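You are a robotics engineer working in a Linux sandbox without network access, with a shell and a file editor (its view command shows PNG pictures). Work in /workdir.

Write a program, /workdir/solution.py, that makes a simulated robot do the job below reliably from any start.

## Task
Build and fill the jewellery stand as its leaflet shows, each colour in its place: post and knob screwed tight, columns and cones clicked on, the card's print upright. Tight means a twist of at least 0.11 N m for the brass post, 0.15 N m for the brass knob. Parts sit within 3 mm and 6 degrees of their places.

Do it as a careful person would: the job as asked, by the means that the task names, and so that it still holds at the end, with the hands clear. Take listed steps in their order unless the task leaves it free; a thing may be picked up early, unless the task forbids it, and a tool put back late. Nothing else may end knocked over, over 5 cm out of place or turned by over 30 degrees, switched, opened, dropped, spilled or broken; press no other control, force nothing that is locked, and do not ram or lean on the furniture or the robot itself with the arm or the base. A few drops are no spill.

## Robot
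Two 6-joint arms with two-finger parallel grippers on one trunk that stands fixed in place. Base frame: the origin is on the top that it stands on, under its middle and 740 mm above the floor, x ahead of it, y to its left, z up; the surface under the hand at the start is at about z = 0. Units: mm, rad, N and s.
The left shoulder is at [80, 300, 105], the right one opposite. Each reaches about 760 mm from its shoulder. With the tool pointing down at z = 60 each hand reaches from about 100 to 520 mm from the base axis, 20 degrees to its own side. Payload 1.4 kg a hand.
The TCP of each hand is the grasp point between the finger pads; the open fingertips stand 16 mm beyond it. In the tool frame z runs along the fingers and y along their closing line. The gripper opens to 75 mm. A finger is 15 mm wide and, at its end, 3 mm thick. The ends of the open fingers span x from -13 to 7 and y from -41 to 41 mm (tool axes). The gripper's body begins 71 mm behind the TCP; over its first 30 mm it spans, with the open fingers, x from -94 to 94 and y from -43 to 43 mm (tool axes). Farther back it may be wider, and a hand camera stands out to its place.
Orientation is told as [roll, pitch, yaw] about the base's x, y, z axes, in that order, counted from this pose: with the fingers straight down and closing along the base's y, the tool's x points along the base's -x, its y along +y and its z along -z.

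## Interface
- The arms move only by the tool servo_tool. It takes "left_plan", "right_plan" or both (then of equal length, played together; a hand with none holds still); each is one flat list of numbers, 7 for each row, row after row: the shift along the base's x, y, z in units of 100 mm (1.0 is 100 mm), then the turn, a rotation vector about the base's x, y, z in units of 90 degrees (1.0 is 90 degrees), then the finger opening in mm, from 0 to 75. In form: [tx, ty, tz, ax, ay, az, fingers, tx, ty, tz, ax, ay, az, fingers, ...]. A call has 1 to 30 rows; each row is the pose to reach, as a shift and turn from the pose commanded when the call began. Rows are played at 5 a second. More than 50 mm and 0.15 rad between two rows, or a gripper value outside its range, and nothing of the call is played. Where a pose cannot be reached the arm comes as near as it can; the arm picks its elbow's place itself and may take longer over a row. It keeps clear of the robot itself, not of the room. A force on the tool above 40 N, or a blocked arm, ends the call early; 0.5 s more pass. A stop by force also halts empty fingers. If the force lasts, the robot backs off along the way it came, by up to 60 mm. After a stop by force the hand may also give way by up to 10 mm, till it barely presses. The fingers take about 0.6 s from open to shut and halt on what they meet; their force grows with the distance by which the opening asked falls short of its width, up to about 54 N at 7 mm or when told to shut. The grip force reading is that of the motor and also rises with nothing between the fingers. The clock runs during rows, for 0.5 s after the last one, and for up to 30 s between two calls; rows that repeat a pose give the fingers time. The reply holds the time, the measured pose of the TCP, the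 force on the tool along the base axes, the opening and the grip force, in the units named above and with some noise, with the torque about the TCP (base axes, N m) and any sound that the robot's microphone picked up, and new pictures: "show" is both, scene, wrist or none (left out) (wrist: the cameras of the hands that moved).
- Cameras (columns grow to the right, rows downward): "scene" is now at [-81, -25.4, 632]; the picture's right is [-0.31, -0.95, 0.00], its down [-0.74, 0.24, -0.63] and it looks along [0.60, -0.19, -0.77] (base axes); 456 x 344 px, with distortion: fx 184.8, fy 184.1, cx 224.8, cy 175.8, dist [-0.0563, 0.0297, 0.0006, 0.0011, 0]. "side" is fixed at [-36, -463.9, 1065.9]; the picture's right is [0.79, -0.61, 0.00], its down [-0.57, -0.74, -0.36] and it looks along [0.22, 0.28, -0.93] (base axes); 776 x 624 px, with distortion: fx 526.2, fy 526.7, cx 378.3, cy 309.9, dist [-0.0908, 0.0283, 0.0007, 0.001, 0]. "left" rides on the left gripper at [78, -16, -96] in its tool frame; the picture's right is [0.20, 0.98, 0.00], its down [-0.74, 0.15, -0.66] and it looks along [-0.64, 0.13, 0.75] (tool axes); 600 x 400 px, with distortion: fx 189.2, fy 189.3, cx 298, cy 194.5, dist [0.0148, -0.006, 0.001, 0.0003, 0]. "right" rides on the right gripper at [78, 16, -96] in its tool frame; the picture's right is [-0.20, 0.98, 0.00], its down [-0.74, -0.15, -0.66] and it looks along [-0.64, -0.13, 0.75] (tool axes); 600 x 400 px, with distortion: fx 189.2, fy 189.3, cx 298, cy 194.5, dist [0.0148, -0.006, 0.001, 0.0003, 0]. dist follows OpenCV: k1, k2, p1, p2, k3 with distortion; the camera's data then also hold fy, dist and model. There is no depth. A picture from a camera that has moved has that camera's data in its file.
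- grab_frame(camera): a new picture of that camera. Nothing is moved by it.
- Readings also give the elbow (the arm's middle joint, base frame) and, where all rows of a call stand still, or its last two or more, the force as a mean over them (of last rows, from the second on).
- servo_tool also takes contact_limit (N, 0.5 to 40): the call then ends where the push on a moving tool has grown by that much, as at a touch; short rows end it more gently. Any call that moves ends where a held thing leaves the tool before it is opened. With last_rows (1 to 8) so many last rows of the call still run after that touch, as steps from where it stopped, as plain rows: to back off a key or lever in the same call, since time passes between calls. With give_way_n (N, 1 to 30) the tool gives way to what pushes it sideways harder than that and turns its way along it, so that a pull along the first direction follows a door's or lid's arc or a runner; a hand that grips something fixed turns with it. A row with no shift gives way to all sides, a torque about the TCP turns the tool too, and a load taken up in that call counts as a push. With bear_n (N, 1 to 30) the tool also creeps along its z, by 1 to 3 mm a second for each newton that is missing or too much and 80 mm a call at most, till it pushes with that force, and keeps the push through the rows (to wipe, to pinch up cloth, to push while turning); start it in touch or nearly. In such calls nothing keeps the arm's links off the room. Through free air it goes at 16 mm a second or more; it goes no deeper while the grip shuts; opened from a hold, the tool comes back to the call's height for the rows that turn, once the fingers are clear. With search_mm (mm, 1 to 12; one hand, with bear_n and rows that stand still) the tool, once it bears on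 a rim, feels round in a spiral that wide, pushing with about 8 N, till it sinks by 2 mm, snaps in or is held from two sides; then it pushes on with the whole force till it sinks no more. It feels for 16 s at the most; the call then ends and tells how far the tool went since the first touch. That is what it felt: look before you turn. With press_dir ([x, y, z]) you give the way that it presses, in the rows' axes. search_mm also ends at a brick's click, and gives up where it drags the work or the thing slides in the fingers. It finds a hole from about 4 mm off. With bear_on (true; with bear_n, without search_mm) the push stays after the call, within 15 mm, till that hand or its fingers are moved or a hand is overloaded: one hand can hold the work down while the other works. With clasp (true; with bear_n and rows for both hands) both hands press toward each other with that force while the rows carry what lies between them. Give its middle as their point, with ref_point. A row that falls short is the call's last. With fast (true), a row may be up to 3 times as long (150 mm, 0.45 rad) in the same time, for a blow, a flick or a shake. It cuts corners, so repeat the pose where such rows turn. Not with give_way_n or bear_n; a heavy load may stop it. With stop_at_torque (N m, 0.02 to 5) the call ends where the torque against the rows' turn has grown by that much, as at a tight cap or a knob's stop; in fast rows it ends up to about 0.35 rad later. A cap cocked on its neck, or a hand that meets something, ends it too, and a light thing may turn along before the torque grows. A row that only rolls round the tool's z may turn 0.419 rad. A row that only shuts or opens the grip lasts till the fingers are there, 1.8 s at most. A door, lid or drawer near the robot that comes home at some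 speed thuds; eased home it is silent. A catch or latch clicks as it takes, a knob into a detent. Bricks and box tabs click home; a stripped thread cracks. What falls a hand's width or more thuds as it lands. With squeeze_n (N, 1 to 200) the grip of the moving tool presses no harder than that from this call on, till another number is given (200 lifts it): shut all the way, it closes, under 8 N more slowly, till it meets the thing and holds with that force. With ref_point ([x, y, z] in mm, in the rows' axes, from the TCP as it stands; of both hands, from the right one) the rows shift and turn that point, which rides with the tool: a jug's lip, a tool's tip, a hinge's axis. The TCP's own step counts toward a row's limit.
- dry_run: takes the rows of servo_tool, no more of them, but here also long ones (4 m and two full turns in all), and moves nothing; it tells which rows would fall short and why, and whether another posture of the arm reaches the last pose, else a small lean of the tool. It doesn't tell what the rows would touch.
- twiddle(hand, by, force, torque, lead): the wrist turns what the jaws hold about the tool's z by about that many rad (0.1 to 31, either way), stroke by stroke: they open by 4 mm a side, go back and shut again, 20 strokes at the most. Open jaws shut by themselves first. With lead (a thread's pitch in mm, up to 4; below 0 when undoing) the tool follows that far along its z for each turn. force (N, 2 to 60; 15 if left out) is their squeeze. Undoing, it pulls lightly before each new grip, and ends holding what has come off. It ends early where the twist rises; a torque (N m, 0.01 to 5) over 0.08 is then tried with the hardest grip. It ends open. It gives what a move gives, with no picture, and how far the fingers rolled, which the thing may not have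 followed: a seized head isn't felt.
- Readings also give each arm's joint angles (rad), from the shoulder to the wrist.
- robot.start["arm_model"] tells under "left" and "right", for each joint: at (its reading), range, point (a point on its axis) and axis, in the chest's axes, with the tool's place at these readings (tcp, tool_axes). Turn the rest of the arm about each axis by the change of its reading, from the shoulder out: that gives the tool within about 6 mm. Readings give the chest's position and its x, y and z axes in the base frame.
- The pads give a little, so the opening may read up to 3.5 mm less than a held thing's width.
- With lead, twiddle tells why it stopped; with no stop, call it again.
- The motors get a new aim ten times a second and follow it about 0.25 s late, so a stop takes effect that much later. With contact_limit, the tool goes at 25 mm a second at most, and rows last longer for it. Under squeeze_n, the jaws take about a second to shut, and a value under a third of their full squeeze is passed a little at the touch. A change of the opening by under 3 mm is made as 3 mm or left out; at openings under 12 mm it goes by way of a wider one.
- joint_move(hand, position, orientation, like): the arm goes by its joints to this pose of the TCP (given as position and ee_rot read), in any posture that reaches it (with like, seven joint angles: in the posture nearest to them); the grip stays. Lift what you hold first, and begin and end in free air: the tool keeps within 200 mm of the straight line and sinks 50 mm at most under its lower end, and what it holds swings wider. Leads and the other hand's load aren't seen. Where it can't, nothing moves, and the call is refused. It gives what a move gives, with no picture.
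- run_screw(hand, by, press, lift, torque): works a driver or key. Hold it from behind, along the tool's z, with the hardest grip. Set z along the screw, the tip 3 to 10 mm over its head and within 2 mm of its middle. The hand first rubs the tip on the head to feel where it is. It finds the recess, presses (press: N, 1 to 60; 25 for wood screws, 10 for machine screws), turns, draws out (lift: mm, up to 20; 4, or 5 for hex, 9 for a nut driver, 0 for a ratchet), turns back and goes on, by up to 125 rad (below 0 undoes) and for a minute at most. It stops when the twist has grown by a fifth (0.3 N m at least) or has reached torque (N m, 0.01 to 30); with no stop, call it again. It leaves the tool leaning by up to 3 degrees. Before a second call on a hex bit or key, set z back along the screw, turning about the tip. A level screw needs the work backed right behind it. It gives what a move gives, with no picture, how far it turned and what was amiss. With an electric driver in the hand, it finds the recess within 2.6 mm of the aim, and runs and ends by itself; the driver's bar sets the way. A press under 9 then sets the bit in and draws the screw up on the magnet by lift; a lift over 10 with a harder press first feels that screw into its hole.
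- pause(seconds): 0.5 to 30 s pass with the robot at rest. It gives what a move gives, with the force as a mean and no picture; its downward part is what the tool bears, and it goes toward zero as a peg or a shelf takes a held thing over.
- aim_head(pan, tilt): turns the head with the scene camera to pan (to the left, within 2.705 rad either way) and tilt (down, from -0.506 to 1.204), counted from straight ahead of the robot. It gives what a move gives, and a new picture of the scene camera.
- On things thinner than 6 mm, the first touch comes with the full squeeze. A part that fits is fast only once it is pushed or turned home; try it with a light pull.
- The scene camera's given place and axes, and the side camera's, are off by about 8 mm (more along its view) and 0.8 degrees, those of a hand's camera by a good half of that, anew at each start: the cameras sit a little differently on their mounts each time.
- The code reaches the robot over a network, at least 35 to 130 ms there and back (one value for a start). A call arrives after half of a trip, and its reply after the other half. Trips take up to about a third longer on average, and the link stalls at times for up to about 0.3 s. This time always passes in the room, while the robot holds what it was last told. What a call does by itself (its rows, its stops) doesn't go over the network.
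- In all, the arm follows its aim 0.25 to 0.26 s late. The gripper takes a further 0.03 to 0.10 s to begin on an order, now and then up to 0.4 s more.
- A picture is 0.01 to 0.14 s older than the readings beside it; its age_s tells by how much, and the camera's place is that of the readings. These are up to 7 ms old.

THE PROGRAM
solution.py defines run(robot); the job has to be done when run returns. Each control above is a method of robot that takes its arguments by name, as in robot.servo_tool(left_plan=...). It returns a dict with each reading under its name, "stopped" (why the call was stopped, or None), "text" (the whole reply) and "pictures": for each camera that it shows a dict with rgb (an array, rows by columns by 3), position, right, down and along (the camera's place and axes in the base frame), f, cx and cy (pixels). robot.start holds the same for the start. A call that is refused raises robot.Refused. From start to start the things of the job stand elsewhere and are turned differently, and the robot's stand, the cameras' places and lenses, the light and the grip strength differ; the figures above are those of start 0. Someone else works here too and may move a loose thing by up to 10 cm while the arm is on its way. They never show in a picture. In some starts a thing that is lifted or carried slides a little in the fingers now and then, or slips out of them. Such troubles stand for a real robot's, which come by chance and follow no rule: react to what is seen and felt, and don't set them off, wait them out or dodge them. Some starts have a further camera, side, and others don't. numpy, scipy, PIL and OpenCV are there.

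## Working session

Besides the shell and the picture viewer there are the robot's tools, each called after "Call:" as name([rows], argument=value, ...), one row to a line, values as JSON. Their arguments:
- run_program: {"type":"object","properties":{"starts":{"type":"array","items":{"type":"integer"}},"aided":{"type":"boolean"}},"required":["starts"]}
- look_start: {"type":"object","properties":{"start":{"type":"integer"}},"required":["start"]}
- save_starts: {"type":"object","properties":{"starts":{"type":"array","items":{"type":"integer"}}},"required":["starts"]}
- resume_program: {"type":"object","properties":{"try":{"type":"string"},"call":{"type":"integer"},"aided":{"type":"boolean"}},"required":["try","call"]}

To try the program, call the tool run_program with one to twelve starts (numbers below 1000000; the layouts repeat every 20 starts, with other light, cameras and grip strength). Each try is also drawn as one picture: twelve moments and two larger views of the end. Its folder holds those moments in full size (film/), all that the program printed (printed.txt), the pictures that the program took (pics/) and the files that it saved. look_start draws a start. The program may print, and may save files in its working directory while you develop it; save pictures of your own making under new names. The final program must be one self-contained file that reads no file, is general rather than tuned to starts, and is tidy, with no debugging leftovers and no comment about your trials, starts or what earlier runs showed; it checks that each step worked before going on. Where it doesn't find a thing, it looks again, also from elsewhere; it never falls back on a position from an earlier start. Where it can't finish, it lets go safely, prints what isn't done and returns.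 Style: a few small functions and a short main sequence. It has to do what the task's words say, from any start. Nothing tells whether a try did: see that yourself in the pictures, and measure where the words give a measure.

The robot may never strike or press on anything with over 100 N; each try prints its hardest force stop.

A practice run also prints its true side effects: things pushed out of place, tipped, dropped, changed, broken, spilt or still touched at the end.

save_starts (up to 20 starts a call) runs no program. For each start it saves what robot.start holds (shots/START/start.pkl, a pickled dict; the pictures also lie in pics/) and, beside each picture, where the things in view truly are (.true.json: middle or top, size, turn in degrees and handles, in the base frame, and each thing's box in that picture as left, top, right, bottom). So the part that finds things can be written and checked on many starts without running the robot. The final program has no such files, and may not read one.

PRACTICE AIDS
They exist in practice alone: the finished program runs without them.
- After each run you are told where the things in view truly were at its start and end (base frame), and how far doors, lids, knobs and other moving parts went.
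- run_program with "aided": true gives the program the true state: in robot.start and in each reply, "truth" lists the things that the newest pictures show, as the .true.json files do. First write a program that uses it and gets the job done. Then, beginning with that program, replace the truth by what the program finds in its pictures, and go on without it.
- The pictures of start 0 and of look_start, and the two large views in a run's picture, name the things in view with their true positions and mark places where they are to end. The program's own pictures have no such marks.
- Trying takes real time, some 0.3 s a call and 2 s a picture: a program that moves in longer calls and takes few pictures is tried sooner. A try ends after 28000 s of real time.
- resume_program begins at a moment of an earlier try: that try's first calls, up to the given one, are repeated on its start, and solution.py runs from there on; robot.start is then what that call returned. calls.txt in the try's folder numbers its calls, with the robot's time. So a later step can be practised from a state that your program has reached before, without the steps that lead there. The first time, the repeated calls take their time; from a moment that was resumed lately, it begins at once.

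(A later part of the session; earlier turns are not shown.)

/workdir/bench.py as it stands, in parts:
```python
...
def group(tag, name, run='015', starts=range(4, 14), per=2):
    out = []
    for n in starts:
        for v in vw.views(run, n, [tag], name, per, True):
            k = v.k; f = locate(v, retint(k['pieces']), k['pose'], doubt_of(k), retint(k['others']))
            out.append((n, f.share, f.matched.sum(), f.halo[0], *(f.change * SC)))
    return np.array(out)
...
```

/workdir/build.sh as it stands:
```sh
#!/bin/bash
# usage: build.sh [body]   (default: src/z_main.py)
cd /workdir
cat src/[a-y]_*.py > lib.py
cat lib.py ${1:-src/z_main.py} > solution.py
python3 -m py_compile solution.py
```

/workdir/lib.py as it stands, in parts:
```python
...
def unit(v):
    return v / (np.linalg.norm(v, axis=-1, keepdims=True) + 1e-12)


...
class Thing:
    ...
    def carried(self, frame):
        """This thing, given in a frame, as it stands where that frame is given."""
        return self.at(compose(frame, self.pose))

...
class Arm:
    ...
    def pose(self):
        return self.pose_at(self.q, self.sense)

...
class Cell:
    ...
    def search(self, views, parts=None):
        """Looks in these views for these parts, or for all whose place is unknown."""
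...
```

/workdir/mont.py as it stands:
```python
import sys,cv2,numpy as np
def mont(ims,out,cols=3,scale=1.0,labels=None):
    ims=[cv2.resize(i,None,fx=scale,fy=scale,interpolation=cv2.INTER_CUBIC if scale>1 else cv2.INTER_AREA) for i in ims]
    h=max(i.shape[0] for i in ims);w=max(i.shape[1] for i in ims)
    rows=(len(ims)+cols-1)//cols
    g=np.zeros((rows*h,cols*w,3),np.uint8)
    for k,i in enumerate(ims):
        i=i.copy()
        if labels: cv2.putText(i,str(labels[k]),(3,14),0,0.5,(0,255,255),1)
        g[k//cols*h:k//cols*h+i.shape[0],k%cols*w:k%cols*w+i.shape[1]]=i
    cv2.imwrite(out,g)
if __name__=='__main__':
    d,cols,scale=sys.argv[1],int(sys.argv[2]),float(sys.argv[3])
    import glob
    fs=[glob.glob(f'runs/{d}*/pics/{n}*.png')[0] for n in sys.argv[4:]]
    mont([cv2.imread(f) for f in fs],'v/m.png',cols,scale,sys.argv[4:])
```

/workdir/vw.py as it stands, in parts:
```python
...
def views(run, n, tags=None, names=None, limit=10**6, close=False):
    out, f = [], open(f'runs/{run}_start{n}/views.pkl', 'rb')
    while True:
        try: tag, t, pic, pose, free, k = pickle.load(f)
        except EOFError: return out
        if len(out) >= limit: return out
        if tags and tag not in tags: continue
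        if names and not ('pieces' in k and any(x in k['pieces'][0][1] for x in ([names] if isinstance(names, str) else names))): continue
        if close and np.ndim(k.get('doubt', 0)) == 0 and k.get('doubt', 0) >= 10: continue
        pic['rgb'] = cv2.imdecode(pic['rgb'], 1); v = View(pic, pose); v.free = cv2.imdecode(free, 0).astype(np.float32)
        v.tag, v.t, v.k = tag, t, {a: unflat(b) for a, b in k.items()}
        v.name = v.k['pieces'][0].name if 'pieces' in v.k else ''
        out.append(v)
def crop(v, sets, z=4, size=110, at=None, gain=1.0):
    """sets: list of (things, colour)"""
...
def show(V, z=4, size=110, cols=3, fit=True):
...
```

```bash
cd /workdir && for s in 62 64 67 71 73 76; do echo == $s; grep -n "TROUBLE\|DROP\|INJECT\|END\|^pick\|^aside\|^room\|HEMMED\|GOT\|FAILED\|SETUP\|CRASH\|SLID\|Error" runs/034_start$s/dbg.txt | cut -c1-150 | head -40; done
```

```text
== 62
81:pick post right [ 240.4 -626.2    6.7] tilt 0.01 cost 0.0 t94
91:DROP post [152.2 -93.9  64.9] t112
99:pick column right [ 454.6 -547.9    1.1] tilt 0.01 cost 0.7 t190
115:HEMMED column [188.6 -64.6   0. ] [150.8 -73.1  11.1] 1.5637355850534356
120:pick cone right [ 224.8 -449.4   -0.3] tilt 0.00 cost 0.0 t261
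129:TROUBLE Trouble('the arm finds no way') t271
130:SETUP the arm finds no way
131:aside cone right [ 260. -510.    0.] gap 47 lean 0.19 left 0.00
144:pick post right [139.2 -22.7  10.3] tilt 1.56 cost 126.7 t300
145:room 18.527854189433544 column
146:pick column right [192.7 -63.5   3.3] tilt 0.00 cost 0.0 t300
155:aside column right [  95. -585.    0.] gap 46 lean 0.19 left 0.00
166:pick post right [141.7 -22.3   8. ] tilt 1.54 cost 1.4 t365
186:aside post right [125. -15.   0.] gap 49 lean -0.96 left 0.00
197:pick post right [126.  -12.8   3.2] tilt 0.01 cost 0.0 t440
206:GOT post t471
207:aside post right [125. -15.   0.] gap 49 lean 0.16 left 0.00
217:pick column right [  96.8 -587.2    3. ] tilt 0.01 cost 0.0 t489
220:TROUBLE Trouble('the column is not where it was') t491
232:pick column right [  25.7 -567.6   77.1] tilt 3.13 cost 36.4 t568
237:TROUBLE Trouble('something holds the hand up') t596
243:pick column right [  25.3 -566.    78.8] tilt 3.12 cost 37.0 t617
248:TROUBLE Trouble('something holds the hand up') t642
254:pick column right [  26.7 -566.8   78.9] tilt 3.14 cost 38.5 t676
262:INJECT high grip
264:aside column right [  80. -585.    0.] gap 56 lean 1.00 left 1.23
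266:  held [67] [126] [-0.8  0.6 -0.5 -7.9 10.5 -8. ] SLID [111] [-17.8  -0.7  13.8  -6.9  12.4 -10.6] w 48.8
277:pick column right [  86.2 -626.9   27.1] tilt 1.57 cost 1.5 t743
286:aside column right [  80. -585.    0.] gap 55 lean -0.88 left 0.00
298:pick column right [  80.1 -584.9   78.3] tilt 3.14 cost 35.9 t797
303:TROUBLE Trouble('something holds the hand up') t826
309:pick column right [  80.6 -585.2   78.6] tilt 3.14 cost 36.5 t847
314:TROUBLE Trouble('something holds the hand up') t879
320:pick column right [  80.7 -585.2   78.7] tilt 3.13 cost 37.7 t914
325:TROUBLE Trouble('something holds the hand up') t948
331:pick column right [  80.8 -585.3   78.5] tilt 3.13 cost 40.0 t965
336:TROUBLE Trouble('something holds the hand up') t995
337:CRASH Traceback (most recent call last):
345:END t995 cpu 418
== 64
81:pick post right [ 330.5 -667.8    7. ] tilt 0.01 cost 1.2 t91
91:DROP post [ 143.3 -569.9   63.6] t108
99:pick column right [ 440.2 -450.6    0.6] tilt 0.01 cost 0.0 t179
114:HEMMED column [ 111.2 -605.7    0. ] [ 147.4 -592.    10.9] 1.5722675060750861
118:pick post right [ 167.  -641.4   11. ] tilt 1.57 cost 126.4 t215
119:room 13.478772520258172 column
120:pick column right [ 113.8 -609.     4.7] tilt 0.00 cost 0.0 t215
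129:aside column right [ 215. -495.    0.] gap 34 lean 0.19 left 0.00
141:pick post right [ 168.1 -641.8    8.3] tilt 1.48 cost 0.9 t275
162:aside post right [ 125. -585.    0.] gap 75 lean -1.00 left 0.05
174:pick post right [ 122.5 -591.9    2.6] tilt 0.02 cost 0.0 t348
183:GOT post t382
184:aside post right [ 110. -585.    0.] gap 72 lean 0.18 left 0.00
194:pick column right [ 215.9 -500.9    1.2] tilt 0.01 cost 0.0 t397
202:INJECT high grip
207:  held [66] [125] [ -0.7  -0.2   1.1   5.7 -32.9  -1. ] SLID [144] [  2.9  -0.3  21.1   9.9 -74.5  -1.2] w 48.8
227:GOT column {'high': 1} t438
229:pick column right [ 417.8 -584.4    1.3] tilt 0.02 cost 0.6 t441
237:INJECT high grip
317:TROUBLE Trouble('the column does not go on') t576
320:aside column right [ 200. -555.    0.] gap 46 lean 0.29 left 0.00
323:TROUBLE Trouble('stopped in row 15 (right hand): the force on the tool passed its limit at 40 N (the readings are from after the stop); the comman
326:aside column right [ 200. -555.    0.] gap 46 lean 0.29 left 0.00
328:  held [78] [133] [-1.  -0.2 -0.3  3.2  0.8 -1. ] SLID [164] [  5.9  -0.2  22.    6.1 -25.2  -1.7] w 48.8
336:pick column right [ 201.  -557.7    2. ] tilt 0.01 cost 0.0 t608
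369:GOT column {'high': 1, 'blind': 1} t646
371:pick cone right [ 364.8 -437.1   -0.3] tilt 0.01 cost 0.2 t648
398:TROUBLE Trouble('injected after click') t677
399:DROPPED cone [ 253.1 -138.5   51.8] True
402:GOT cone {'click': 1} t684
404:END t689 cpu 187
== 67
81:pick post right [ 426.7 -665.1    8. ] tilt 0.02 cost 2.4 t91
91:DROP post [ 137.8 -577.4   82.6] t108
99:pick column right [ 456.5 -448.7    1.3] tilt 0.01 cost 0.0 t173
114:HEMMED column [  96.1 -581.4    0. ] [ 132.7 -568.9   11.8] 1.5714333390468025
119:pick cone right [ 205.4 -352.2    0.7] tilt 0.01 cost 1.0 t240
135:HEMMED cone [ 157.8 -560.3    0. ] [ 131.6 -569.2   11.3] 1.5686774854871444
139:pick post right [ 150.  -618.7   11.3] tilt 1.57 cost 126.4 t270
140:room 10.468050798083919 column
141:pick column right [  99.9 -581.3    2.5] tilt 0.00 cost 0.1 t270
150:aside column right [230. -30.   0.] gap 36 lean 0.19 left 0.00
162:pick post right [ 150.4 -618.2   11.9] tilt 1.57 cost 115.6 t328
163:room 13.2583310771644 cone
164:pick cone right [ 159.6 -561.9    3. ] tilt 0.00 cost 2.1 t328
173:aside cone right [ 245. -600.    0.] gap 40 lean 0.19 left 0.00
185:pick post right [ 150.  -617.2   11.8] tilt 1.56 cost 1.2 t381
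205:aside post right [ 125. -585.    0.] gap 99 lean -0.95 left 0.00
217:pick post right [ 125.5 -587.7   -0.7] tilt 0.01 cost 0.0 t445
226:GOT post t471
227:aside post right [ 125. -585.    0.] gap 99 lean 0.18 left 0.00
238:pick column right [233.3 -30.7   2.1] tilt 0.01 cost 0.0 t489
246:INJECT high grip
251:TROUBLE Trouble('stopped in row 8 (right hand): the force on the tool passed its limit at 40 N (the readings are from after the stop); the command
254:aside column right [ 170. -510.    0.] gap 48 lean 0.19 left 0.00
256:  held [69] [120] [-0.  -0.2 -2.2 -6.3 -5.5  1.3] SLID [148] [  4.9  -0.1  21.7 -10.4 -41.9   1.6] w 48.4
263:pick column right [ 172.6 -512.9    2.9] tilt 0.01 cost 0.0 t527
295:GOT column {'high': 1} t566
297:pick column right [ 583.1 -457.9    1.8] tilt 0.01 cost 3.2 t568
304:TROUBLE Trouble('the fingers do not get down beside the column') t583
308:pick column right [ 582.6 -459.     2.8] tilt 0.01 cost 3.5 t592
316:INJECT high grip
318:aside column right [ 170. -510.    0.] gap 45 lean 0.70 left 0.00
321:TROUBLE Trouble('stopped in row 18 (right hand): the force on the tool passed its limit at 40 N (the readings are from after the stop); the comman
324:aside column right [ 170. -510.    0.] gap 45 lean 0.70 left 0.00
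326:  held [73] [129] [ 0.3 -0.2  0.7  8.1 14.6 -6.9] SLID [148] [13.4 -0.6 17.  10.  -9.2 -8.1] w 48.4
333:pick column right [ 169.5 -510.1    3.2] tilt 0.01 cost 0.0 t634
365:GOT column {'high': 1, 'blind': 1} t671
367:pick cone right [ 247.1 -601.5    4.2] tilt 0.01 cost 0.1 t674
393:TROUBLE Trouble('injected after click') t700
394:DROPPED cone [ 281.3 -131.6   51.2] True
397:GOT cone {'click': 1} t707
== 71
81:pick post right [ 313.2 -689.3   10.5] tilt 0.01 cost 1.2 t92
91:DROP post [ 141.9 -556.8   68.9] t112
99:pick column right [ 437.3 -451.8    1.4] tilt 0.00 cost 0.0 t178
114:HEMMED column [ 112.  -589.3    0. ] [ 148.3 -576.    11.1] 1.5781338743191315
119:pick cone right [ 159.4 -305.8    0.6] tilt 0.00 cost 0.6 t246
134:HEMMED cone [ 172.8 -566.8    0. ] [ 146.8 -576.3   10.6] 1.5716346539808104
138:pick post right [ 164.9 -624.8   11. ] tilt 1.58 cost 126.0 t279
139:room 11.725459909114495 column
140:pick column right [ 114.1 -591.7    5.2] tilt 0.00 cost 0.0 t279
143:TROUBLE Trouble('the column is not where it was') t304
149:pick post right [ 167.4 -624.8   11. ] tilt 1.58 cost 126.4 t316
150:room 14.904307726099098 cone
151:pick cone right [ 177.  -568.     5.2] tilt 0.00 cost 2.1 t316
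160:aside cone right [185. -75.   0.] gap 46 lean 0.19 left 0.00
172:pick post right [ 167.2 -624.3   10.8] tilt 1.54 cost 126.4 t379
173:room 98.73089533861148 knob
174:TROUBLE Trouble('the arm finds no way') t379
184:pick post right [ 166.2 -624.1   12.6] tilt 1.56 cost 1.6 t457
204:aside post right [ 170. -570.    0.] gap 53 lean -0.97 left 0.00
212:pick post right [ 179.5 -573.4    0.1] tilt 0.02 cost 0.0 t528
221:GOT post t565
222:aside post right [ 170. -570.    0.] gap 53 lean 0.16 left 0.00
234:pick column right [  51.5 -547.2   78.6] tilt 3.11 cost 35.3 t584
240:TROUBLE Trouble('the fingers do not get down beside the column') t610
246:pick column right [  53.3 -549.4    3.4] tilt 0.02 cost 0.0 t629
254:INJECT high grip
259:  held [66] [127] [ 1.6 -0.3  1.3  3.7  1.6 -0.8] SLID [153] [  5.4  -0.4  21.2   6.9 -15.1  -1.2] w 48.6
279:GOT column {'high': 1} t692
281:pick column right [ 445.4 -552.7    2.5] tilt 0.02 cost 0.6 t696
289:INJECT high grip
293:TROUBLE Trouble('something holds the hand up') t717
296:aside column right [  80. -585.    0.] gap 59 lean 0.29 left 0.00
298:  held [57] [130] [ 1.1 -0.3  1.3  4.4  8.7 -1.3] SLID [154] [  7.1  -0.5  21.7   8.  -17.8  -2.2] w 48.2
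305:pick column right [  80.5 -586.8    4.5] tilt 0.01 cost 0.0 t739
337:GOT column {'high': 1, 'blind': 1} t779
339:pick cone right [186.6 -73.6   2.3] tilt 0.00 cost 0.1 t783
366:TROUBLE Trouble('injected after click') t812
367:DROPPED cone [ 278.4 -124.4   47.2] True
370:GOT cone {'click': 1} t819
372:END t824 cpu 328
== 73
81:pick post right [ 385.9 -637.7    8.5] tilt 0.01 cost 1.2 t93
92:TROUBLE Trouble('stopped in row 17 (right hand): the force on the tool passed its limit at 40 N (the readings are from after the stop); the command
95:aside post right [140. -30.   0.] gap 57 lean 0.39 left 0.00
105:pick post right [143.8 -33.1   1.9] tilt 0.01 cost 0.0 t134
115:DROP post [ 382.9 -222.3   75.3] t150
122:pick column right [ 462.3 -468.6    2.4] tilt 0.01 cost 0.0 t210
138:HEMMED column [ 409.1 -248.6    0. ] [ 394.5 -212.7   14.4] 1.5112138573085787
143:pick cone right [ 178.6 -463.7    0. ] tilt 0.01 cost 0.2 t275
159:HEMMED cone [ 383.5 -186.4    0. ] [ 393.3 -212.3   13.4] 1.5035880873103467
163:pick post right [ 442.8 -194.1   10. ] tilt 1.51 cost 126.1 t308
164:room 13.879553374906653 cone
165:pick cone right [ 385.8 -186.2    1.6] tilt 0.00 cost 2.5 t308
174:aside cone right [140. -30.   0.] gap 52 lean 0.17 left 0.00
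185:pick post right [ 442.3 -193.    10.2] tilt 1.53 cost 126.1 t369
186:room 16.576315431360445 column
187:pick column right [ 411.1 -249.9    1.6] tilt 0.00 cost 0.0 t369
196:aside column right [ 125. -585.    0.] gap 52 lean 0.20 left 0.00
198:  held [71] [133] [ 2.2 -0.2  3.1  0.8 -5.3 -0.1] SLID [141] [  4.1  -0.2  12.3   4.2 -43.6  -0.6] w 48.3
207:pick post right [ 442.  -194.    10.4] tilt 1.50 cost 0.9 t436
228:aside post right [ 395. -195.    0.] gap 45 lean -1.02 left 0.00
240:pick post right [ 413.3 -270.1    1.4] tilt 0.01 cost 0.0 t514
249:GOT post t550
250:aside post right [ 410. -285.    0.] gap 46 lean 0.20 left 0.00
261:pick column right [ 127.7 -589.4    4.2] tilt 0.01 cost 0.0 t568
269:INJECT high grip
274:TROUBLE Trouble('stopped in row 19 (right hand): the force on the tool passed its limit at 40 N (the readings are from after the stop); the comman
277:aside column right [ 125. -585.    0.] gap 52 lean 0.18 left 0.00
279:  held [53] [128] [-0.1 -0.4  1.9  2.6  9.1 -0.6] SLID [151] [  3.6  -0.5  22.8  14.4 -32.7  -2.2] w 48.3
286:pick column right [ 126.  -586.5    3.7] tilt 0.01 cost 0.0 t614
318:GOT column {'high': 1} t652
320:pick column right [ 439.6 -365.9    0.9] tilt 0.01 cost 0.0 t654
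328:INJECT high grip
408:TROUBLE Trouble('the column does not go on') t790
411:aside column right [ 125. -585.    0.] gap 52 lean 0.20 left 0.00
413:  held [56] [128] [ 0.3 -0.3  0.5 -2.5  5.8  0.5] SLID [153] [  4.8  -0.3  21.7   0.4 -19.3  -0.1] w 48.5
420:pick column right [ 125.2 -591.3    3.7] tilt 0.01 cost 0.0 t812
453:GOT column {'high': 1, 'blind': 1} t850
455:pick cone right [142.7 -29.4   4.3] tilt 0.00 cost 0.1 t854
482:TROUBLE Trouble('injected after click') t882
483:DROPPED cone [ 190.7 -137.3   49.4] True
== 76
81:pick post right [ 404.4 -672.9    5.6] tilt 0.00 cost 2.3 t94
92:TROUBLE Trouble('stopped in row 12 (right hand): the force on the tool passed its limit at 40 N (the readings are from after the stop); the command
95:aside post right [125. -15.   0.] gap 47 lean 0.48 left 0.00
105:pick post right [126.  -14.4   0.5] tilt 0.01 cost 0.0 t134
115:DROP post [ 179.4 -565.6   60.7] t153
123:pick column right [ 432.9 -538.6    0.9] tilt 0.01 cost 0.5 t218
139:HEMMED column [ 154.6 -599.3    0. ] [ 190.7 -585.3   11.4] 1.5623071887619235
144:pick cone right [ 474.  -330.5    0.2] tilt 0.01 cost 0.5 t282
160:HEMMED cone [ 218.2 -576.3    0. ] [ 192.4 -586.4   11.6] 1.5977067667816192
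164:pick post right [ 210.  -633.2   11.5] tilt 1.54 cost 126.4 t317
165:room 13.710509597892656 column
166:pick column right [ 156.9 -601.5    3.7] tilt 0.00 cost 0.0 t317
174:  held [65] [132] [ 2.   0.   2.6 -5.3 -0.4  1.1] SLID [148] [  4.1  -0.   13.5  -4.  -31.4   0.7] w 48.2
175:aside column right [  80. -600.    0.] gap 45 lean 0.16 left 0.00
186:pick post right [ 210.8 -634.    11.4] tilt 1.54 cost 115.2 t372
187:room 18.383373315972865 cone
188:pick cone right [ 222.3 -578.     1.9] tilt 0.00 cost 1.3 t372
197:aside cone right [ 230. -450.    0.] gap 47 lean 0.18 left 0.00
209:pick post right [ 209.2 -636.     7.6] tilt 1.48 cost 0.9 t429
230:aside post right [ 170. -570.    0.] gap 51 lean -1.00 left 0.05
241:pick post right [ 156.8 -569.6    5.8] tilt 0.01 cost 0.0 t496
250:GOT post t527
251:aside post right [ 170. -570.    0.] gap 51 lean 0.18 left 0.00
261:pick column right [  80.7 -601.3    3.4] tilt 0.01 cost 0.0 t543
269:INJECT high grip
273:TROUBLE Trouble('something holds the hand up') t566
276:aside column right [110. -30.   0.] gap 44 lean 0.19 left 0.00
278:  held [72] [123] [-0.1 -0.1 -1.7  3.3 -5.8 -0.7] SLID [162] [  4.5  -0.2  21.5   4.8 -34.5  -0.9] w 48.0
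286:pick column right [113.3 -24.8   2.2] tilt 0.00 cost 0.0 t587
318:GOT column {'high': 1} t621
320:pick column right [ 476.1 -408.9    1.9] tilt 0.01 cost 0.0 t624
323:TROUBLE Trouble('the column is not where it was') t626
329:pick column right [ 498.1 -456.7    1.2] tilt 0.01 cost 1.1 t635
337:INJECT high grip
342:  held [71] [130] [ 0.5 -0.   1.9  6.3  8.6 -2. ] SLID [153] [ 6.6 -0.2 21.7  7.1 -3.4 -2.2] w 48.4
362:GOT column {'high': 1, 'blind': 1} t678
364:pick cone right [ 231.2 -451.4    2. ] tilt 0.00 cost 0.2 t681
389:TROUBLE Trouble('injected after click') t708
390:DROPPED cone [ 247.5 -136.5   50. ] True
393:GOT cone {'click': 1} t715
```

```bash
cd /workdir && sed -n 217,262p runs/034_start62/dbg.txt | cut -c1-230; echo; sed -n 286,304p runs/034_start62/dbg.txt | cut -c1-230; echo; sed -n 140,148p runs/034_start71/dbg.txt | cut -c1-230;  sed -n 174,184p runs/034_start71/dbg.txt | cut -c1-230; sed -n 228,247p runs/034_start71/dbg.txt | cut -c1-230
```

```text
pick column right [  96.8 -587.2    3. ] tilt 0.01 cost 0.0 t489
  reach 0 lack 0 [  96.7 -587.    53.8] yaw -1.31 lean 0.20 top 110
  sight column [35] [219] [ 3.9 -8.6  4.5  0.3  1.8 -0.6]
TROUBLE Trouble('the column is not where it was') t491
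  reach 0 lack 0 [ 252.7 -269.2  193.9] yaw 0.23 lean 0.30 top 192
  gauge slab True 551 655 [ 0.2 -0.8  0.  -1.1 -1.1 -0.6]
  reach 0 lack 0 [ 179.  -113.4  188.6] yaw 1.06 lean 0.15 top 188
  found column [314.    6.8  17.2] [(51, 0.84, 47, 0), (8, 0.62, 0, 326)]
  reach 0 lack 0 [309.8 -23.6 150.1] yaw 1.57 lean 0.15 top 150
  reach 0 lack 0 [292.5 -31.3 150.1] yaw 0.17 lean 0.15 top 149
  reach 0 lack 0 [  77.3 -539.2  188.6] yaw -1.44 lean 0.15 top 188
  found column [  28.  -567.    79.1] [(99, 0.91, 180, 0), (98, 0.88, 179, 1), (96, 0.98, 0, 79), (96, 0.98, 0, 79), (16, 0.59, 119, 31)]
  reach 0 lack 0 [  11.4 -565.8  150.1] yaw -0.99 lean 0.15 top 149
  reach 0 lack 0 [  26.3 -550.5  150.1] yaw -2.39 lean 0.15 top 149
  found column [  25.7 -567.6   77.1] [(217, 0.84, 180, 0), (217, 0.82, 180, 2), (216, 0.89, 179, 2), (214, 0.89, 179, 1), (208, 0.93, 1, 74), (207, 0.95, 0, 77)]
pick column right [  25.7 -567.6   77.1] tilt 3.13 cost 36.4 t568
  reach 0 lack 0 [  22.5 -566.4   39.8] yaw 2.88 lean -0.90 top 142
  sight column [203] [203] [  1.6   0.3  -2.7 -16.8  13.1   0.4]
  sight column [203] [205] [-0.3 -0.1  0.   1.3 -4.1  0.1]
  settled [-0.4  0.1  0.4] [-0.  -3.9 -5.2  0.8  7.3  3.2]
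TROUBLE Trouble('something holds the hand up') t596
  reach 8 lack 0 [ 248.8 -216.6  193.9] yaw -0.37 lean 0.30 top 192
  gauge slab True 506 613 [ 0.9  0.2  0.6  0.2 -5.  -1.7]
  reach 0 lack 0 [   8.8 -564.5  150.1] yaw -0.99 lean 0.15 top 149
  reach 0 lack 0 [  26.9 -549.6  150.1] yaw -2.39 lean 0.15 top 149
  found column [  25.3 -566.    78.8] [(212, 0.88, 179, 0), (211, 0.82, 180, 2), (206, 0.92, 1, 75), (205, 0.94, 0, 79), (204, 0.93, 1, 78), (204, 0.87, 179, 4)]
pick column right [  25.3 -566.    78.8] tilt 3.12 cost 37.0 t617
  reach 0 lack 0 [  21.9 -565.2   41.4] yaw 2.62 lean -0.90 top 143
  sight column [203] [203] [ 0.7 -1.7 -4.3 10.3  1.1 -0.7]
  sight column [205] [205] [ 0.8 -0.2 -0.5  1.9  0.2 -0.2]
  settled [ 0.2  0.5 -1.1] [ -2.5  -4.6  -6.    3.7 -10.3   1.4]
TROUBLE Trouble('something holds the hand up') t642
  reach 31 lack 0 [ 272.4 -203.   168.9] yaw -0.67 lean 0.30 top 167
  gauge slab True 539 559 [ 0.9 -0.1  0.4 -0.8 -4.6 -2.4]
  reach 0 lack 0 [   8.2 -564.7  150.1] yaw -1.00 lean 0.15 top 149
  reach 0 lack 0 [  26.6 -549.9  150.1] yaw -2.40 lean 0.15 top 149
  found column [  26.7 -566.8   78.9] [(209, 0.81, 180, 0), (205, 0.93, 1, 75), (205, 0.89, 179, 2), (205, 0.89, 179, 1), (204, 0.92, 1, 78), (202, 0.88, 179, 4)]
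pick column right [  26.7 -566.8   78.9] tilt 3.14 cost 38.5 t676
  reach 0 lack 0 [  24.3 -564.5   41.5] yaw 2.36 lean -0.90 top 140
  sight column [205] [205] [-0.5 -1.2 -4.8 -7.1 19.7 -0. ]
  sight column [200] [203] [ 0.5 -0.3 -0.2 -0.5 -2.5  0.1]
  settled [-0.5 -0.2  0.2] [-3.3 -3.4 -4.   2.6 -9.1 -1.7]
  settled [-1.8  0.9  3.9] [ 30.   30.   30.  -30.   -9.1 -30. ]
  down [ 1.9  0.6 -4. ] t702 F[-10.8, 9.3, 26.5] M[3.21, 1.51, 0.84] w74.7 f0 
  settled [ 0.7  0.7 -0.8] [ 0.   3.7 -2.7 -1.8 -9.1 -5. ]
INJECT high grip

aside column right [  80. -585.    0.] gap 55 lean -0.88 left 0.00
  reach 0 lack 0 [  75.9 -585.4   43.6] yaw 3.14 lean -0.88 top 117
  held [145] [146] [ 0.6 -0.4  0.1  3.4 -0.3  2.7]  [145] [ 0.6 -0.4  0.1  3.4 -0.4  2.7] w 48.1
    sink 11.0 10.3 [-0.2, 1.1, 0.5]
    sink 8.0 6.7 [-1.0, 0.5, 1.6]
    sink 5.0 5.0 [-1.4, -0.4, 0.8]
    sink 2.0 5.0 [-1.6, -0.6, 2.8]
    sink -1.0 5.1 [-1.9, 0.6, 3.3]
    sink -4.0 5.2 [-1.8, 1.7, 6.1]
  reach 0 lack 0 [  64.8 -591.1  150.1] yaw -0.81 lean 0.15 top 192
  reach 0 lack 0 [  71.3 -573.7  150.1] yaw -2.21 lean 0.15 top 149
  found column [  80.1 -584.9   78.3] [(191, 0.78, 180, 0), (191, 0.82, 179, 2), (166, 0.79, 1, 73), (164, 0.9, 1, 77), (163, 0.78, 1, 75), (162, 0.9, 0, 78)]
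pick column right [  80.1 -584.9   78.3] tilt 3.14 cost 35.9 t797
  reach 0 lack 0 [  76.6 -584.    41. ] yaw 2.88 lean -0.90 top 142
  sight column [203] [203] [ -0.4  -0.9  -3.9 -14.8   0.1   0.3]
  sight column [205] [205] [ 0.9  0.  -0.1  5.  -3.2 -0.2]
  settled [ 0.3 -0.2 -0. ] [-2.5  3.6 -8.2  1.6 -9.1 -1.9]
TROUBLE Trouble('something holds the hand up') t826
  reach 8 lack 0 [ 248.1 -216.4  193.9] yaw -0.37 lean 0.30 top 192

pick column right [ 114.1 -591.7    5.2] tilt 0.00 cost 0.0 t279
  reach 0 lack 0 [ 114.  -591.5   56.1] yaw -1.31 lean 0.20 top 116
  sight column [40] [219] [ 2.6 -3.2 -4.3  0.1  1.1 -0. ]
TROUBLE Trouble('the column is not where it was') t304
  reach 0 lack 0 [ 236.9 -275.6  201.7] yaw 0.23 lean 0.30 top 206
  gauge slab True 583 650 [ 1.9  0.4 -0.2  0.9 -0.1 -5.2]
  reach 0 lack 0 [ 102.  -566.5  181.7] yaw -0.57 lean 0.15 top 183
  reach 0 lack 0 [ 148.5 -530.   181.7] yaw -1.97 lean 0.15 top 185
  found post [ 167.4 -624.8   11. ] [(148, 0.96, 90, 0), (147, 0.96, 90, 0), (146, 0.92, 90, 3), (145, 0.92, 90, 3), (128, 0.94, 87, 4), (127, 0.92, 84, 7)]
TROUBLE Trouble('the arm finds no way') t379
  reach 0 lack 0 [ 238.3 -275.3  201.7] yaw 0.23 lean 0.30 top 206
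  gauge slab True 587 651 [-0.1  1.   0.1  1.7  0.3  4. ]
  reach 0 lack 0 [ 245.6 -617.5  209.7] yaw -1.00 lean 0.28 top 212
  reach 0 lack 0 [ 134.  -575.5  197.5] yaw -1.25 lean 0.15 top 199
  found column [  53.8 -549.4   77.6] [(92, 0.85, 178, 0), (79, 0.87, 1, 75)]
  found post [ 164.5 -625.    12.5] [(90, 0.96, 90, 0), (65, 0.85, 85, 6), (37, 0.74, 66, 5), (35, 0.74, 66, 5)]
  reach 0 lack 0 [ 102.5 -567.4  181.7] yaw -0.57 lean 0.15 top 183
  reach 0 lack 0 [ 147.6 -531.4  181.7] yaw -1.97 lean 0.15 top 185
  found post [ 166.2 -624.1   12.6] [(173, 0.96, 90, 0), (172, 0.94, 90, 2), (168, 0.84, 86, 5), (168, 0.93, 91, 2), (150, 0.97, 88, 2), (150, 0.93, 85, 5)]
pick post right [ 166.2 -624.1   12.6] tilt 1.56 cost 1.6 t457
    sink 2.0 2.7 [2.0, -3.1, 0.9]
    sink -1.0 2.2 [2.1, -3.5, 3.2]
    sink -4.0 1.9 [1.9, -2.3, 5.1]
  reach 0 lack 0 [  29.6 -546.7  159. ] yaw -0.90 lean 0.15 top 175
  reach 0 lack 0 [  52.7 -526.5  159. ] yaw -2.30 lean 0.15 top 162
  found column [  51.5 -547.2   78.6] [(240, 0.9, 178, 0), (239, 0.9, 179, 2), (235, 0.88, 180, 1), (234, 0.9, 179, 3), (232, 0.89, 178, 3), (232, 0.97, 1, 78)]
pick column right [  51.5 -547.2   78.6] tilt 3.11 cost 35.3 t584
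  reach 0 lack 0 [  47.4 -547.1   41.3] yaw 2.88 lean -0.90 top 137
  sight column [189] [203] [ 2.4  3.  -3.5 -6.4 -3.9  1.1]
  sight column [194] [203] [ 1.1  0.9 -0.7 -1.4  3.  -0.2]
  settled [ 0.7 -0.9 -0.2] [-0.6 -3.2  0.1 -7.1 -8.4 -1.4]
  down [ 9.3  1.8 -7.9] t610 F[-4.2, 5.6, 11.6] M[0.01, 1.39, -0.66] w74.3 f0 
TROUBLE Trouble('the fingers do not get down beside the column') t610
  reach 8 lack 0 [ 232.9 -217.6  201.7] yaw -0.37 lean 0.30 top 205
  gauge slab True 582 639 [ 0.7  0.2  0.6  1.  -3.3 -5.7]
  reach 0 lack 0 [  29.5 -539.7  159. ] yaw -0.89 lean 0.15 top 161
  reach 0 lack 0 [  54.7 -519.4  159. ] yaw -2.29 lean 0.15 top 162
  found column [  53.3 -549.4    3.4] [(234, 0.98, 1, 0), (230, 0.88, 180, 76), (230, 0.87, 180, 76), (230, 1.0, 1, 4), (229, 0.89, 178, 76), (222, 0.92, 179, 72)]
pick column right [  53.3 -549.4    3.4] tilt 0.02 cost 0.0 t629
  reach 0 lack 0 [  53.3 -549.2   54.3] yaw -1.57 lean 0.20 top 136
```

```bash
cd /workdir && ./build.sh && python3 - <<'E'
from vw import *
V=[v for v in views('034',62,['sight'],'column') if 560<v.t<830]
print([round(v.t) for v in V])
V=[V[0],V[1],V[-5],V[-4],V[-2],V[-1]]
show(V,3,140,3,False)
E
```

```text
[585, 586, 634, 635, 692, 693, 762, 763, 820, 821]
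```

View /workdir/v/m.png

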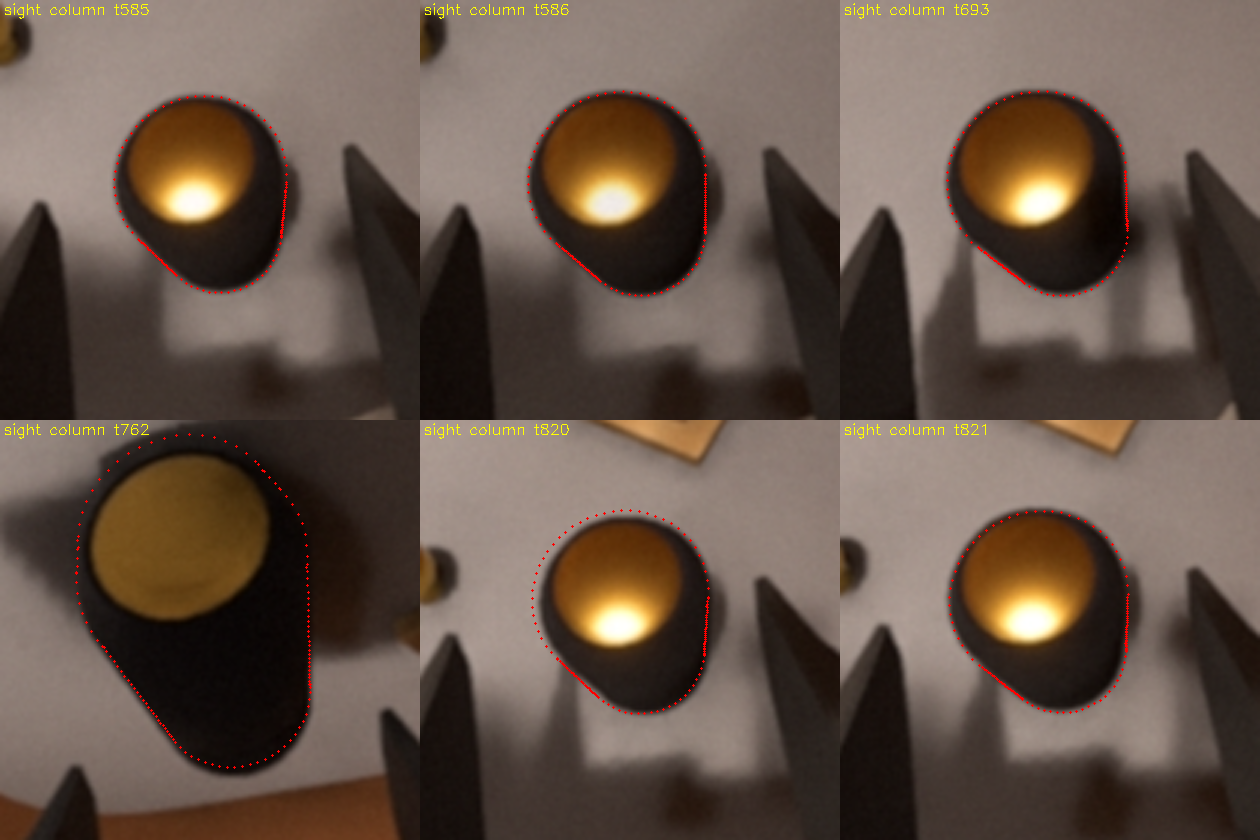

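```bash
cd /workdir && grep -H "^pick column.*tilt [123]" runs/*/dbg.txt | cut -c1-140 | head -30; python3 - <<'E'
from vw import *
import re,os
ims=[];labs=[]
for f in sorted(glob.glob('runs/0[23]*_start*/dbg.txt')):
    if not os.path.exists(f.replace('dbg.txt','views.pkl')): continue
    ts=[float(re.search(r't(\d+)$',l.strip()).group(1)) for l in open(f) if re.match(r'pick column.*tilt 1',l)]
    if not ts: continue
    run,n=f.split('/')[1].split('_start')
    A=views(run,n,['search','sight'])
    for t in ts:
        c=[v for v in A if v.tag=='sight' and v.name=='column' and v.t>t][:1]
        if not c: continue
        th=c[0].k['pieces'][0].carried(c[0].k['pose'])
        for v in [v for v in A if v.tag=='search' and v.t<=t+1][-2:]+c:
            ims.append(crop(v,[([th],(0,0,255))],2,130,gain=1.5)); labs.append('%s %s %.2f'%(run,n,unit(v.pose[0]-th.middle)@th.pose[1][:,2]))
mont(ims[:24],'v/m.png',6,1,labs[:24])
E
```

```text
runs/019_start0/dbg.txt:pick column right [ 475.7 -283.3   24.8] tilt 1.56 cost 1.9 t514
runs/019_start0/dbg.txt:pick column right [ 233.  -467.1   80. ] tilt 3.10 cost 39.7 t626
runs/019_start0/dbg.txt:pick column right [ 148.2 -558.3   26.4] tilt 1.52 cost 2.6 t705
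runs/019_start12/dbg.txt:pick column right [175.6 -80.3  26.5] tilt 1.58 cost 7.2 t496
runs/019_start13/dbg.txt:pick column right [ 228.  -491.4   27. ] tilt 1.67 cost 11.3 t418
runs/019_start6/dbg.txt:pick column right [ 178.3 -524.6   28.4] tilt 1.58 cost 1.7 t507
runs/019_start6/dbg.txt:pick column right [ 178.5 -525.9   28.4] tilt 1.59 cost 1.7 t558
runs/019_start6/dbg.txt:pick column right [ 177.5 -525.    28.3] tilt 1.57 cost 1.7 t615
runs/019_start6/dbg.txt:pick column right [ 177.9 -525.3   28.2] tilt 1.58 cost 1.7 t671
runs/033_start65/dbg.txt:pick column right [ 539.9 -521.6   24.2] tilt 1.46 cost 32.1 t1291
runs/033_start65/dbg.txt:pick column right [ 227.2 -525.5   24.3] tilt 1.56 cost 9.3 t1390
runs/034_start62/dbg.txt:pick column right [  25.7 -567.6   77.1] tilt 3.13 cost 36.4 t568
runs/034_start62/dbg.txt:pick column right [  25.3 -566.    78.8] tilt 3.12 cost 37.0 t617
runs/034_start62/dbg.txt:pick column right [  26.7 -566.8   78.9] tilt 3.14 cost 38.5 t676
runs/034_start62/dbg.txt:pick column right [  86.2 -626.9   27.1] tilt 1.57 cost 1.5 t743
runs/034_start62/dbg.txt:pick column right [  80.1 -584.9   78.3] tilt 3.14 cost 35.9 t797
runs/034_start62/dbg.txt:pick column right [  80.6 -585.2   78.6] tilt 3.14 cost 36.5 t847
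runs/034_start62/dbg.txt:pick column right [  80.7 -585.2   78.7] tilt 3.13 cost 37.7 t914
runs/034_start62/dbg.txt:pick column right [  80.8 -585.3   78.5] tilt 3.13 cost 40.0 t965
runs/034_start71/dbg.txt:pick column right [  51.5 -547.2   78.6] tilt 3.11 cost 35.3 t584
```

View /workdir/v/m.png

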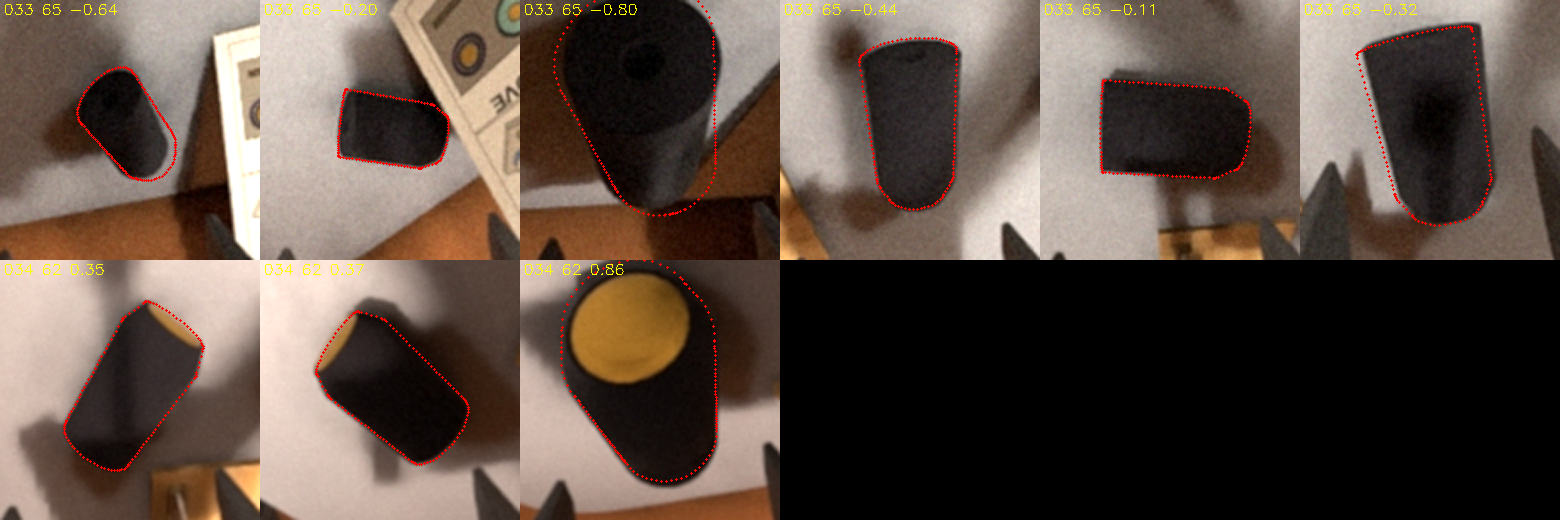

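```bash
cd /workdir && grep -H "^pick \(dish\|knob\|cone\|.*bangle\|.*ring\).*tilt [123]" runs/0[23]*/dbg.txt | cut -c1-140 | head -40; grep -h "found dish.*(" runs/0[23]*/dbg.txt | grep ", 1[5-8][0-9], " | cut -c1-220 | head -20
```

```text
runs/026_start119/dbg.txt:pick cone right [ 250.7 -138.    31.5] tilt 1.82 cost 15.8 t1502
runs/033_start61/dbg.txt:pick cone right [ 386.4 -376.7   16.8] tilt 1.92 cost 25.4 t1600
runs/033_start61/dbg.txt:pick cone right [ 362.4 -411.3   17.2] tilt 1.92 cost 27.9 t1668
runs/033_start61/dbg.txt:pick cone right [ 260.9 -515.1   17.5] tilt 1.92 cost 22.2 t1726
runs/033_start61/dbg.txt:pick cone right [ 265. -515.   17.] tilt 1.93 cost 22.7 t1794
runs/033_start61/dbg.txt:pick cone right [ 261.  -514.5   18.4] tilt 1.92 cost 22.3 t1857
runs/033_start61/dbg.txt:pick cone right [ 264.8 -516.3   16.6] tilt 1.91 cost 22.3 t1923
runs/033_start61/dbg.txt:pick cone right [ 264.4 -514.3   16.4] tilt 1.90 cost 21.8 t1994
  found dish [ 323.3 -531.1    1.5] [(88, 0.89, 1, 0), (68, 0.74, 0, 5), (33, 0.7, 86, 265), (21, 0.63, 178, 16)]
```

```bash
cd /workdir && awk '/^pick cone.*t1600/{p=1} p' runs/033_start61/dbg.txt | grep -v "sink\|gauge\|settled" | cut -c1-190 | head -90
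```

```text
pick cone right [ 386.4 -376.7   16.8] tilt 1.92 cost 25.4 t1600
  reach 0 lack 0 [ 392.  -377.8   20. ] yaw -0.20 lean -0.20 top 72
  sight cone [94] [107] [ -0.8   2.3  -1.1   0.7  11.9 -20.7]
  sight cone [101] [105] [  0.1   0.1  -0.3  -1.8 -14.3  12.7]
  floor 0.9
  down [-0.9 -0.3 -0.5] t1636 F[-1.5, -0.1, -2.1] M[-0.06, -0.06, -0.05] w40.0 f0 
  shut t1638 F[0.4, 0.3, 0.2] M[-0.1, 0.03, -0.02] w26.9 f53 
  held [56] [56] [ 0.2 -0.1  0.6  0.8  3.5  2.5]  [56] [ 0.  -0.1  0.9  0.9  2.5  2.8] w 26.9
aside cone right [ 260. -510.    0.] gap 57 lean 0.84 left 0.88
  reach 0 lack 0 [ 245.5 -501.4   18.7] yaw -0.52 lean 0.84 top 93
INJECT cone right [ 315.9 -469.6  102.2] w 0.0 [('ring cone', [275.0, -117.0, 40.0], 0), ('ring cone', [297.0, -431.0, 22.0], 0)] t1646
TROUBLE Trouble('injected') t1646
DROPPED cone [ 315.9 -469.4  102.4]
  reach 0 lack 0 [ 217.9 -271.9  206.5] yaw 0.28 lean 0.30 top 210
  reach 0 lack 0 [ 347.3 -381.9  176.1] yaw -0.22 lean 0.15 top 179
  found cone [ 362.4 -411.8   17.1] [(58, 1.0, 110, 0), (31, 0.9, 142, 18), (15, 0.65, 70, 11), (7, 0.57, 74, 14)]
  reach 0 lack 0 [ 383.9 -434.8  125.1] yaw 0.35 lean 0.15 top 128
  reach 0 lack 0 [ 366.2 -423.3  125.1] yaw -1.05 lean 0.15 top 128
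  found cone [ 362.4 -411.3   17.2] [(139, 0.89, 110, 0), (137, 1.0, 110, 3), (137, 0.89, 110, 0), (137, 1.0, 110, 3), (40, 0.56, 0, 18), (23, 0.77, 38, 10)]
pick cone right [ 362.4 -411.3   17.2] tilt 1.92 cost 27.9 t1668
  reach 0 lack 0 [ 367.7 -413.2   20.4] yaw -0.34 lean -0.20 top 82
  sight cone [104] [107] [-1.5  0.  -1.1  1.  -3.2 23. ]
  sight cone [105] [105] [ 0.1  0.5  0.7  4.4 15.1 -7.1]
  down [ 0.9  1.  -0.1] t1691 F[0.4, -0.9, 1.3] M[-0.04, 0.07, 0.06] w40.0 f0 
  shut t1693 F[-3.2, -0.4, 2.7] M[0.01, -0.07, 0.02] w27.0 f53 
  held [55] [55] [  0.6  -0.1   0.2   1.  -18.5   3.5]  [54] [  0.8  -0.1   0.1   0.8 -21.1   2.7] w 27.0
aside cone right [ 260. -510.    0.] gap 57 lean 0.80 left 0.92
  reach 0 lack 0 [ 244.9 -501.    17.4] yaw -0.52 lean 0.80 top 92
  held [55] [55] [  0.3  -0.2   0.6   0.9 -20.6   2.9]  [55] [  0.1  -0.2   1.    0.9 -25.8   2.8] w 27.0
  reach 0 lack 0 [ 310.3 -409.1  201.1] yaw -0.35 lean 0.15 top 203
  found cone [ 262.6 -514.1   17. ] [(47, 0.95, 110, 0), (36, 0.92, 36, 13), (27, 0.76, 112, 6), (25, 0.8, 132, 19), (18, 0.73, 54, 12)]
  reach 0 lack 0 [ 275.3 -540.3  125.1] yaw -0.10 lean 0.15 top 128
  reach 0 lack 0 [ 264.2 -522.3  125.1] yaw -1.50 lean 0.15 top 127
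  found cone [ 260.9 -515.1   17.5] [(138, 0.94, 110, 0), (138, 0.94, 110, 0), (138, 0.96, 110, 2), (136, 0.95, 110, 2), (13, 0.82, 55, 7), (13, 0.82, 56, 8)]
pick cone right [ 260.9 -515.1   17.5] tilt 1.92 cost 22.2 t1726
  reach 0 lack 0 [ 266.4 -518.1   20.9] yaw -0.51 lean -0.30 top 82
  sight cone [109] [109] [ -0.5   2.1  -0.4  -2.5  -1.2 -17. ]
  sight cone [109] [109] [-0.6  0.2  0.   1.8  3.6 -2.2]
  floor 1.6
  down [-0.7 -1.  -0.7] t1761 F[1.5, -1.5, -2.0] M[0.04, 0.03, -0.06] w40.0 f0 
  shut t1763 F[0.4, 0.6, 0.6] M[0.05, -0.01, -0.01] w27.0 f53 
  held [56] [56] [-0.5 -0.1  0.2 -0.1  1.8 -5.1]  [57] [-0.8 -0.1  0.6  0.1  2.  -4.7] w 27.0
aside cone right [ 260. -510.    0.] gap 57 lean 0.80 left 0.83
  reach 0 lack 0 [ 245.4 -501.6   17.9] yaw -0.52 lean 0.80 top 93
  held [57] [57] [-0.9 -0.   0.6 -0.   0.6 -2.6]  [57] [-1.5 -0.1  1.4  0.3 -0.5 -1.9] w 27.0
  reach 0 lack 0 [ 214.6 -488.   201.1] yaw -0.82 lean 0.15 top 203
  found cone [ 264.1 -514.8   18.8] [(50, 1.0, 110, 0), (50, 1.0, 109, 2), (44, 0.67, 0, 21), (44, 0.66, 0, 22), (43, 1.0, 110, 1), (43, 1.0, 110, 2)]
  reach 0 lack 0 [ 277.3 -541.4  125.1] yaw -0.09 lean 0.15 top 128
  reach 0 lack 0 [ 265.4 -524.1  125.1] yaw -1.49 lean 0.15 top 127
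  found cone [ 265. -515.   17.] [(157, 1.0, 110, 0), (157, 0.98, 109, 1), (155, 0.98, 110, 1), (155, 0.98, 110, 1), (155, 1.0, 110, 1), (154, 1.0, 110, 2)]
pick cone right [ 265. -515.   17.] tilt 1.93 cost 22.7 t1794
  reach 0 lack 0 [ 270.3 -518.3   20.3] yaw -0.56 lean -0.30 top 81
  sight cone [108] [109] [-1.2  1.3 -0.4  1.5  0.4 11.9]
  sight cone [109] [109] [ 0.1  0.2 -0.2 -4.6 -7.6  1. ]
  floor 2.3
  down [0.3 0.2 0.7] t1826 F[4.7, -4.1, -0.6] M[0.02, 0.06, -0.03] w40.0 f0 
  shut t1827 F[3.6, -2.9, 0.6] M[0.01, 0.04, -0.03] w27.0 f53 
  held [58] [58] [-0.1 -0.1  0.3  0.4  8.5  0.6]  [58] [-0.3 -0.2  0.5  0.5 10.   0.8] w 27.0
aside cone right [ 260. -510.    0.] gap 56 lean 0.80 left 0.82
  reach 0 lack 0 [ 246.  -501.7   16.5] yaw -0.52 lean 0.80 top 91
  held [58] [58] [-0.5 -0.1  0.8  0.4  5.5  1.2]  [56] [-1.2 -0.2  1.6  0.7  4.4  2.3] w 27.0
  reach 0 lack 0 [ 218.2 -488.9  201.1] yaw -0.81 lean 0.15 top 203
  found cone [ 261.4 -513.3   18.6] [(51, 1.0, 110, 0), (50, 1.0, 110, 1), (45, 0.67, 0, 21), (45, 0.68, 0, 22), (29, 0.9, 144, 19), (28, 0.89, 149, 21)]
  reach 0 lack 0 [ 274.6 -539.6  125.1] yaw -0.10 lean 0.15 top 128
  reach 0 lack 0 [ 262.9 -522.2  125.1] yaw -1.50 lean 0.15 top 127
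  found cone [ 261.  -514.5   18.4] [(155, 1.0, 110, 0), (155, 1.0, 110, 0), (153, 0.99, 110, 3), (153, 0.99, 110, 3), (153, 0.99, 110, 1), (153, 0.99, 110, 3)]
pick cone right [ 261.  -514.5   18.4] tilt 1.92 cost 22.3 t1857
  reach 0 lack 0 [ 266.4 -517.7   21.7] yaw -0.52 lean -0.30 top 82
  sight cone [109] [109] [  0.6   2.1  -1.    0.1   2.4 -13.3]
  sight cone [109] [109] [-0.8 -0.5 -0.6 -0.4 -0.3 -2.4]
  floor 2.0
  down [0.1 0.6 0.2] t1891 F[2.8, -3.4, -0.3] M[0.03, 0.03, 0.02] w40.0 f0 
  shut t1892 F[3.3, -3.5, 0.8] M[0.05, 0.05, 0.07] w27.0 f53 
  held [58] [58] [-0.3 -0.1 -0.1  0.2  2.1 -0.3]  [57] [-0.4 -0.1 -0.   0.2  1.5  0. ] w 27.0
aside cone right [ 260. -510.    0.] gap 56 lean 0.80 left 0.82
  reach 0 lack 0 [ 245.9 -501.8   16.7] yaw -0.52 lean 0.80 top 91
  held [58] [58] [-0.7 -0.1  0.4  0.3  0.   0.4]  [56] [-1.3 -0.2  1.1  0.5 -0.9  1.1] w 27.0
  reach 0 lack 0 [ 215.3 -488.1  201.1] yaw -0.81 lean 0.15 top 203
  found cone [ 263.1 -515.4   19. ] [(50, 1.0, 110, 0), (50, 1.0, 110, 2), (45, 0.66, 0, 21), (44, 0.67, 0, 22), (26, 0.89, 47, 15), (26, 0.9, 137, 15)]
  reach 0 lack 0 [ 276.3 -541.9  125.1] yaw -0.10 lean 0.15 top 128
  reach 0 lack 0 [ 264.4 -524.7  125.1] yaw -1.50 lean 0.15 top 127
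  found cone [ 264.8 -516.3   16.6] [(151, 0.98, 109, 0), (151, 0.97, 110, 1), (150, 0.98, 110, 1), (150, 0.97, 109, 1), (150, 0.96, 109, 0), (150, 0.98, 110, 3)]
pick cone right [ 264.8 -516.3   16.6] tilt 1.91 cost 22.3 t1923
  reach 0 lack 0 [ 270.1 -519.5   20. ] yaw -0.55 lean -0.30 top 82
  sight cone [109] [109] [-1.5  1.8  0.   6.1  8.8  7.1]
  sight cone [109] [109] [-0.1  0.1 -0.4 -0.3 -0.4 -0.7]
  floor 2.7
  down [-0.7  0.6  0.5] t1962 F[0.6, -0.1, -2.8] M[-0.04, 0.01, -0.03] w40.0 f0 
  shut t1964 F[0.9, -1.0, 0.2] M[-0.04, 0.06, -0.04] w27.0 f53 
  held [56] [56] [-0.7 -0.1  0.5  0.3 -0.4  2. ]  [56] [-1.1 -0.1  1.   0.5 -0.8  2.6] w 27.0
```

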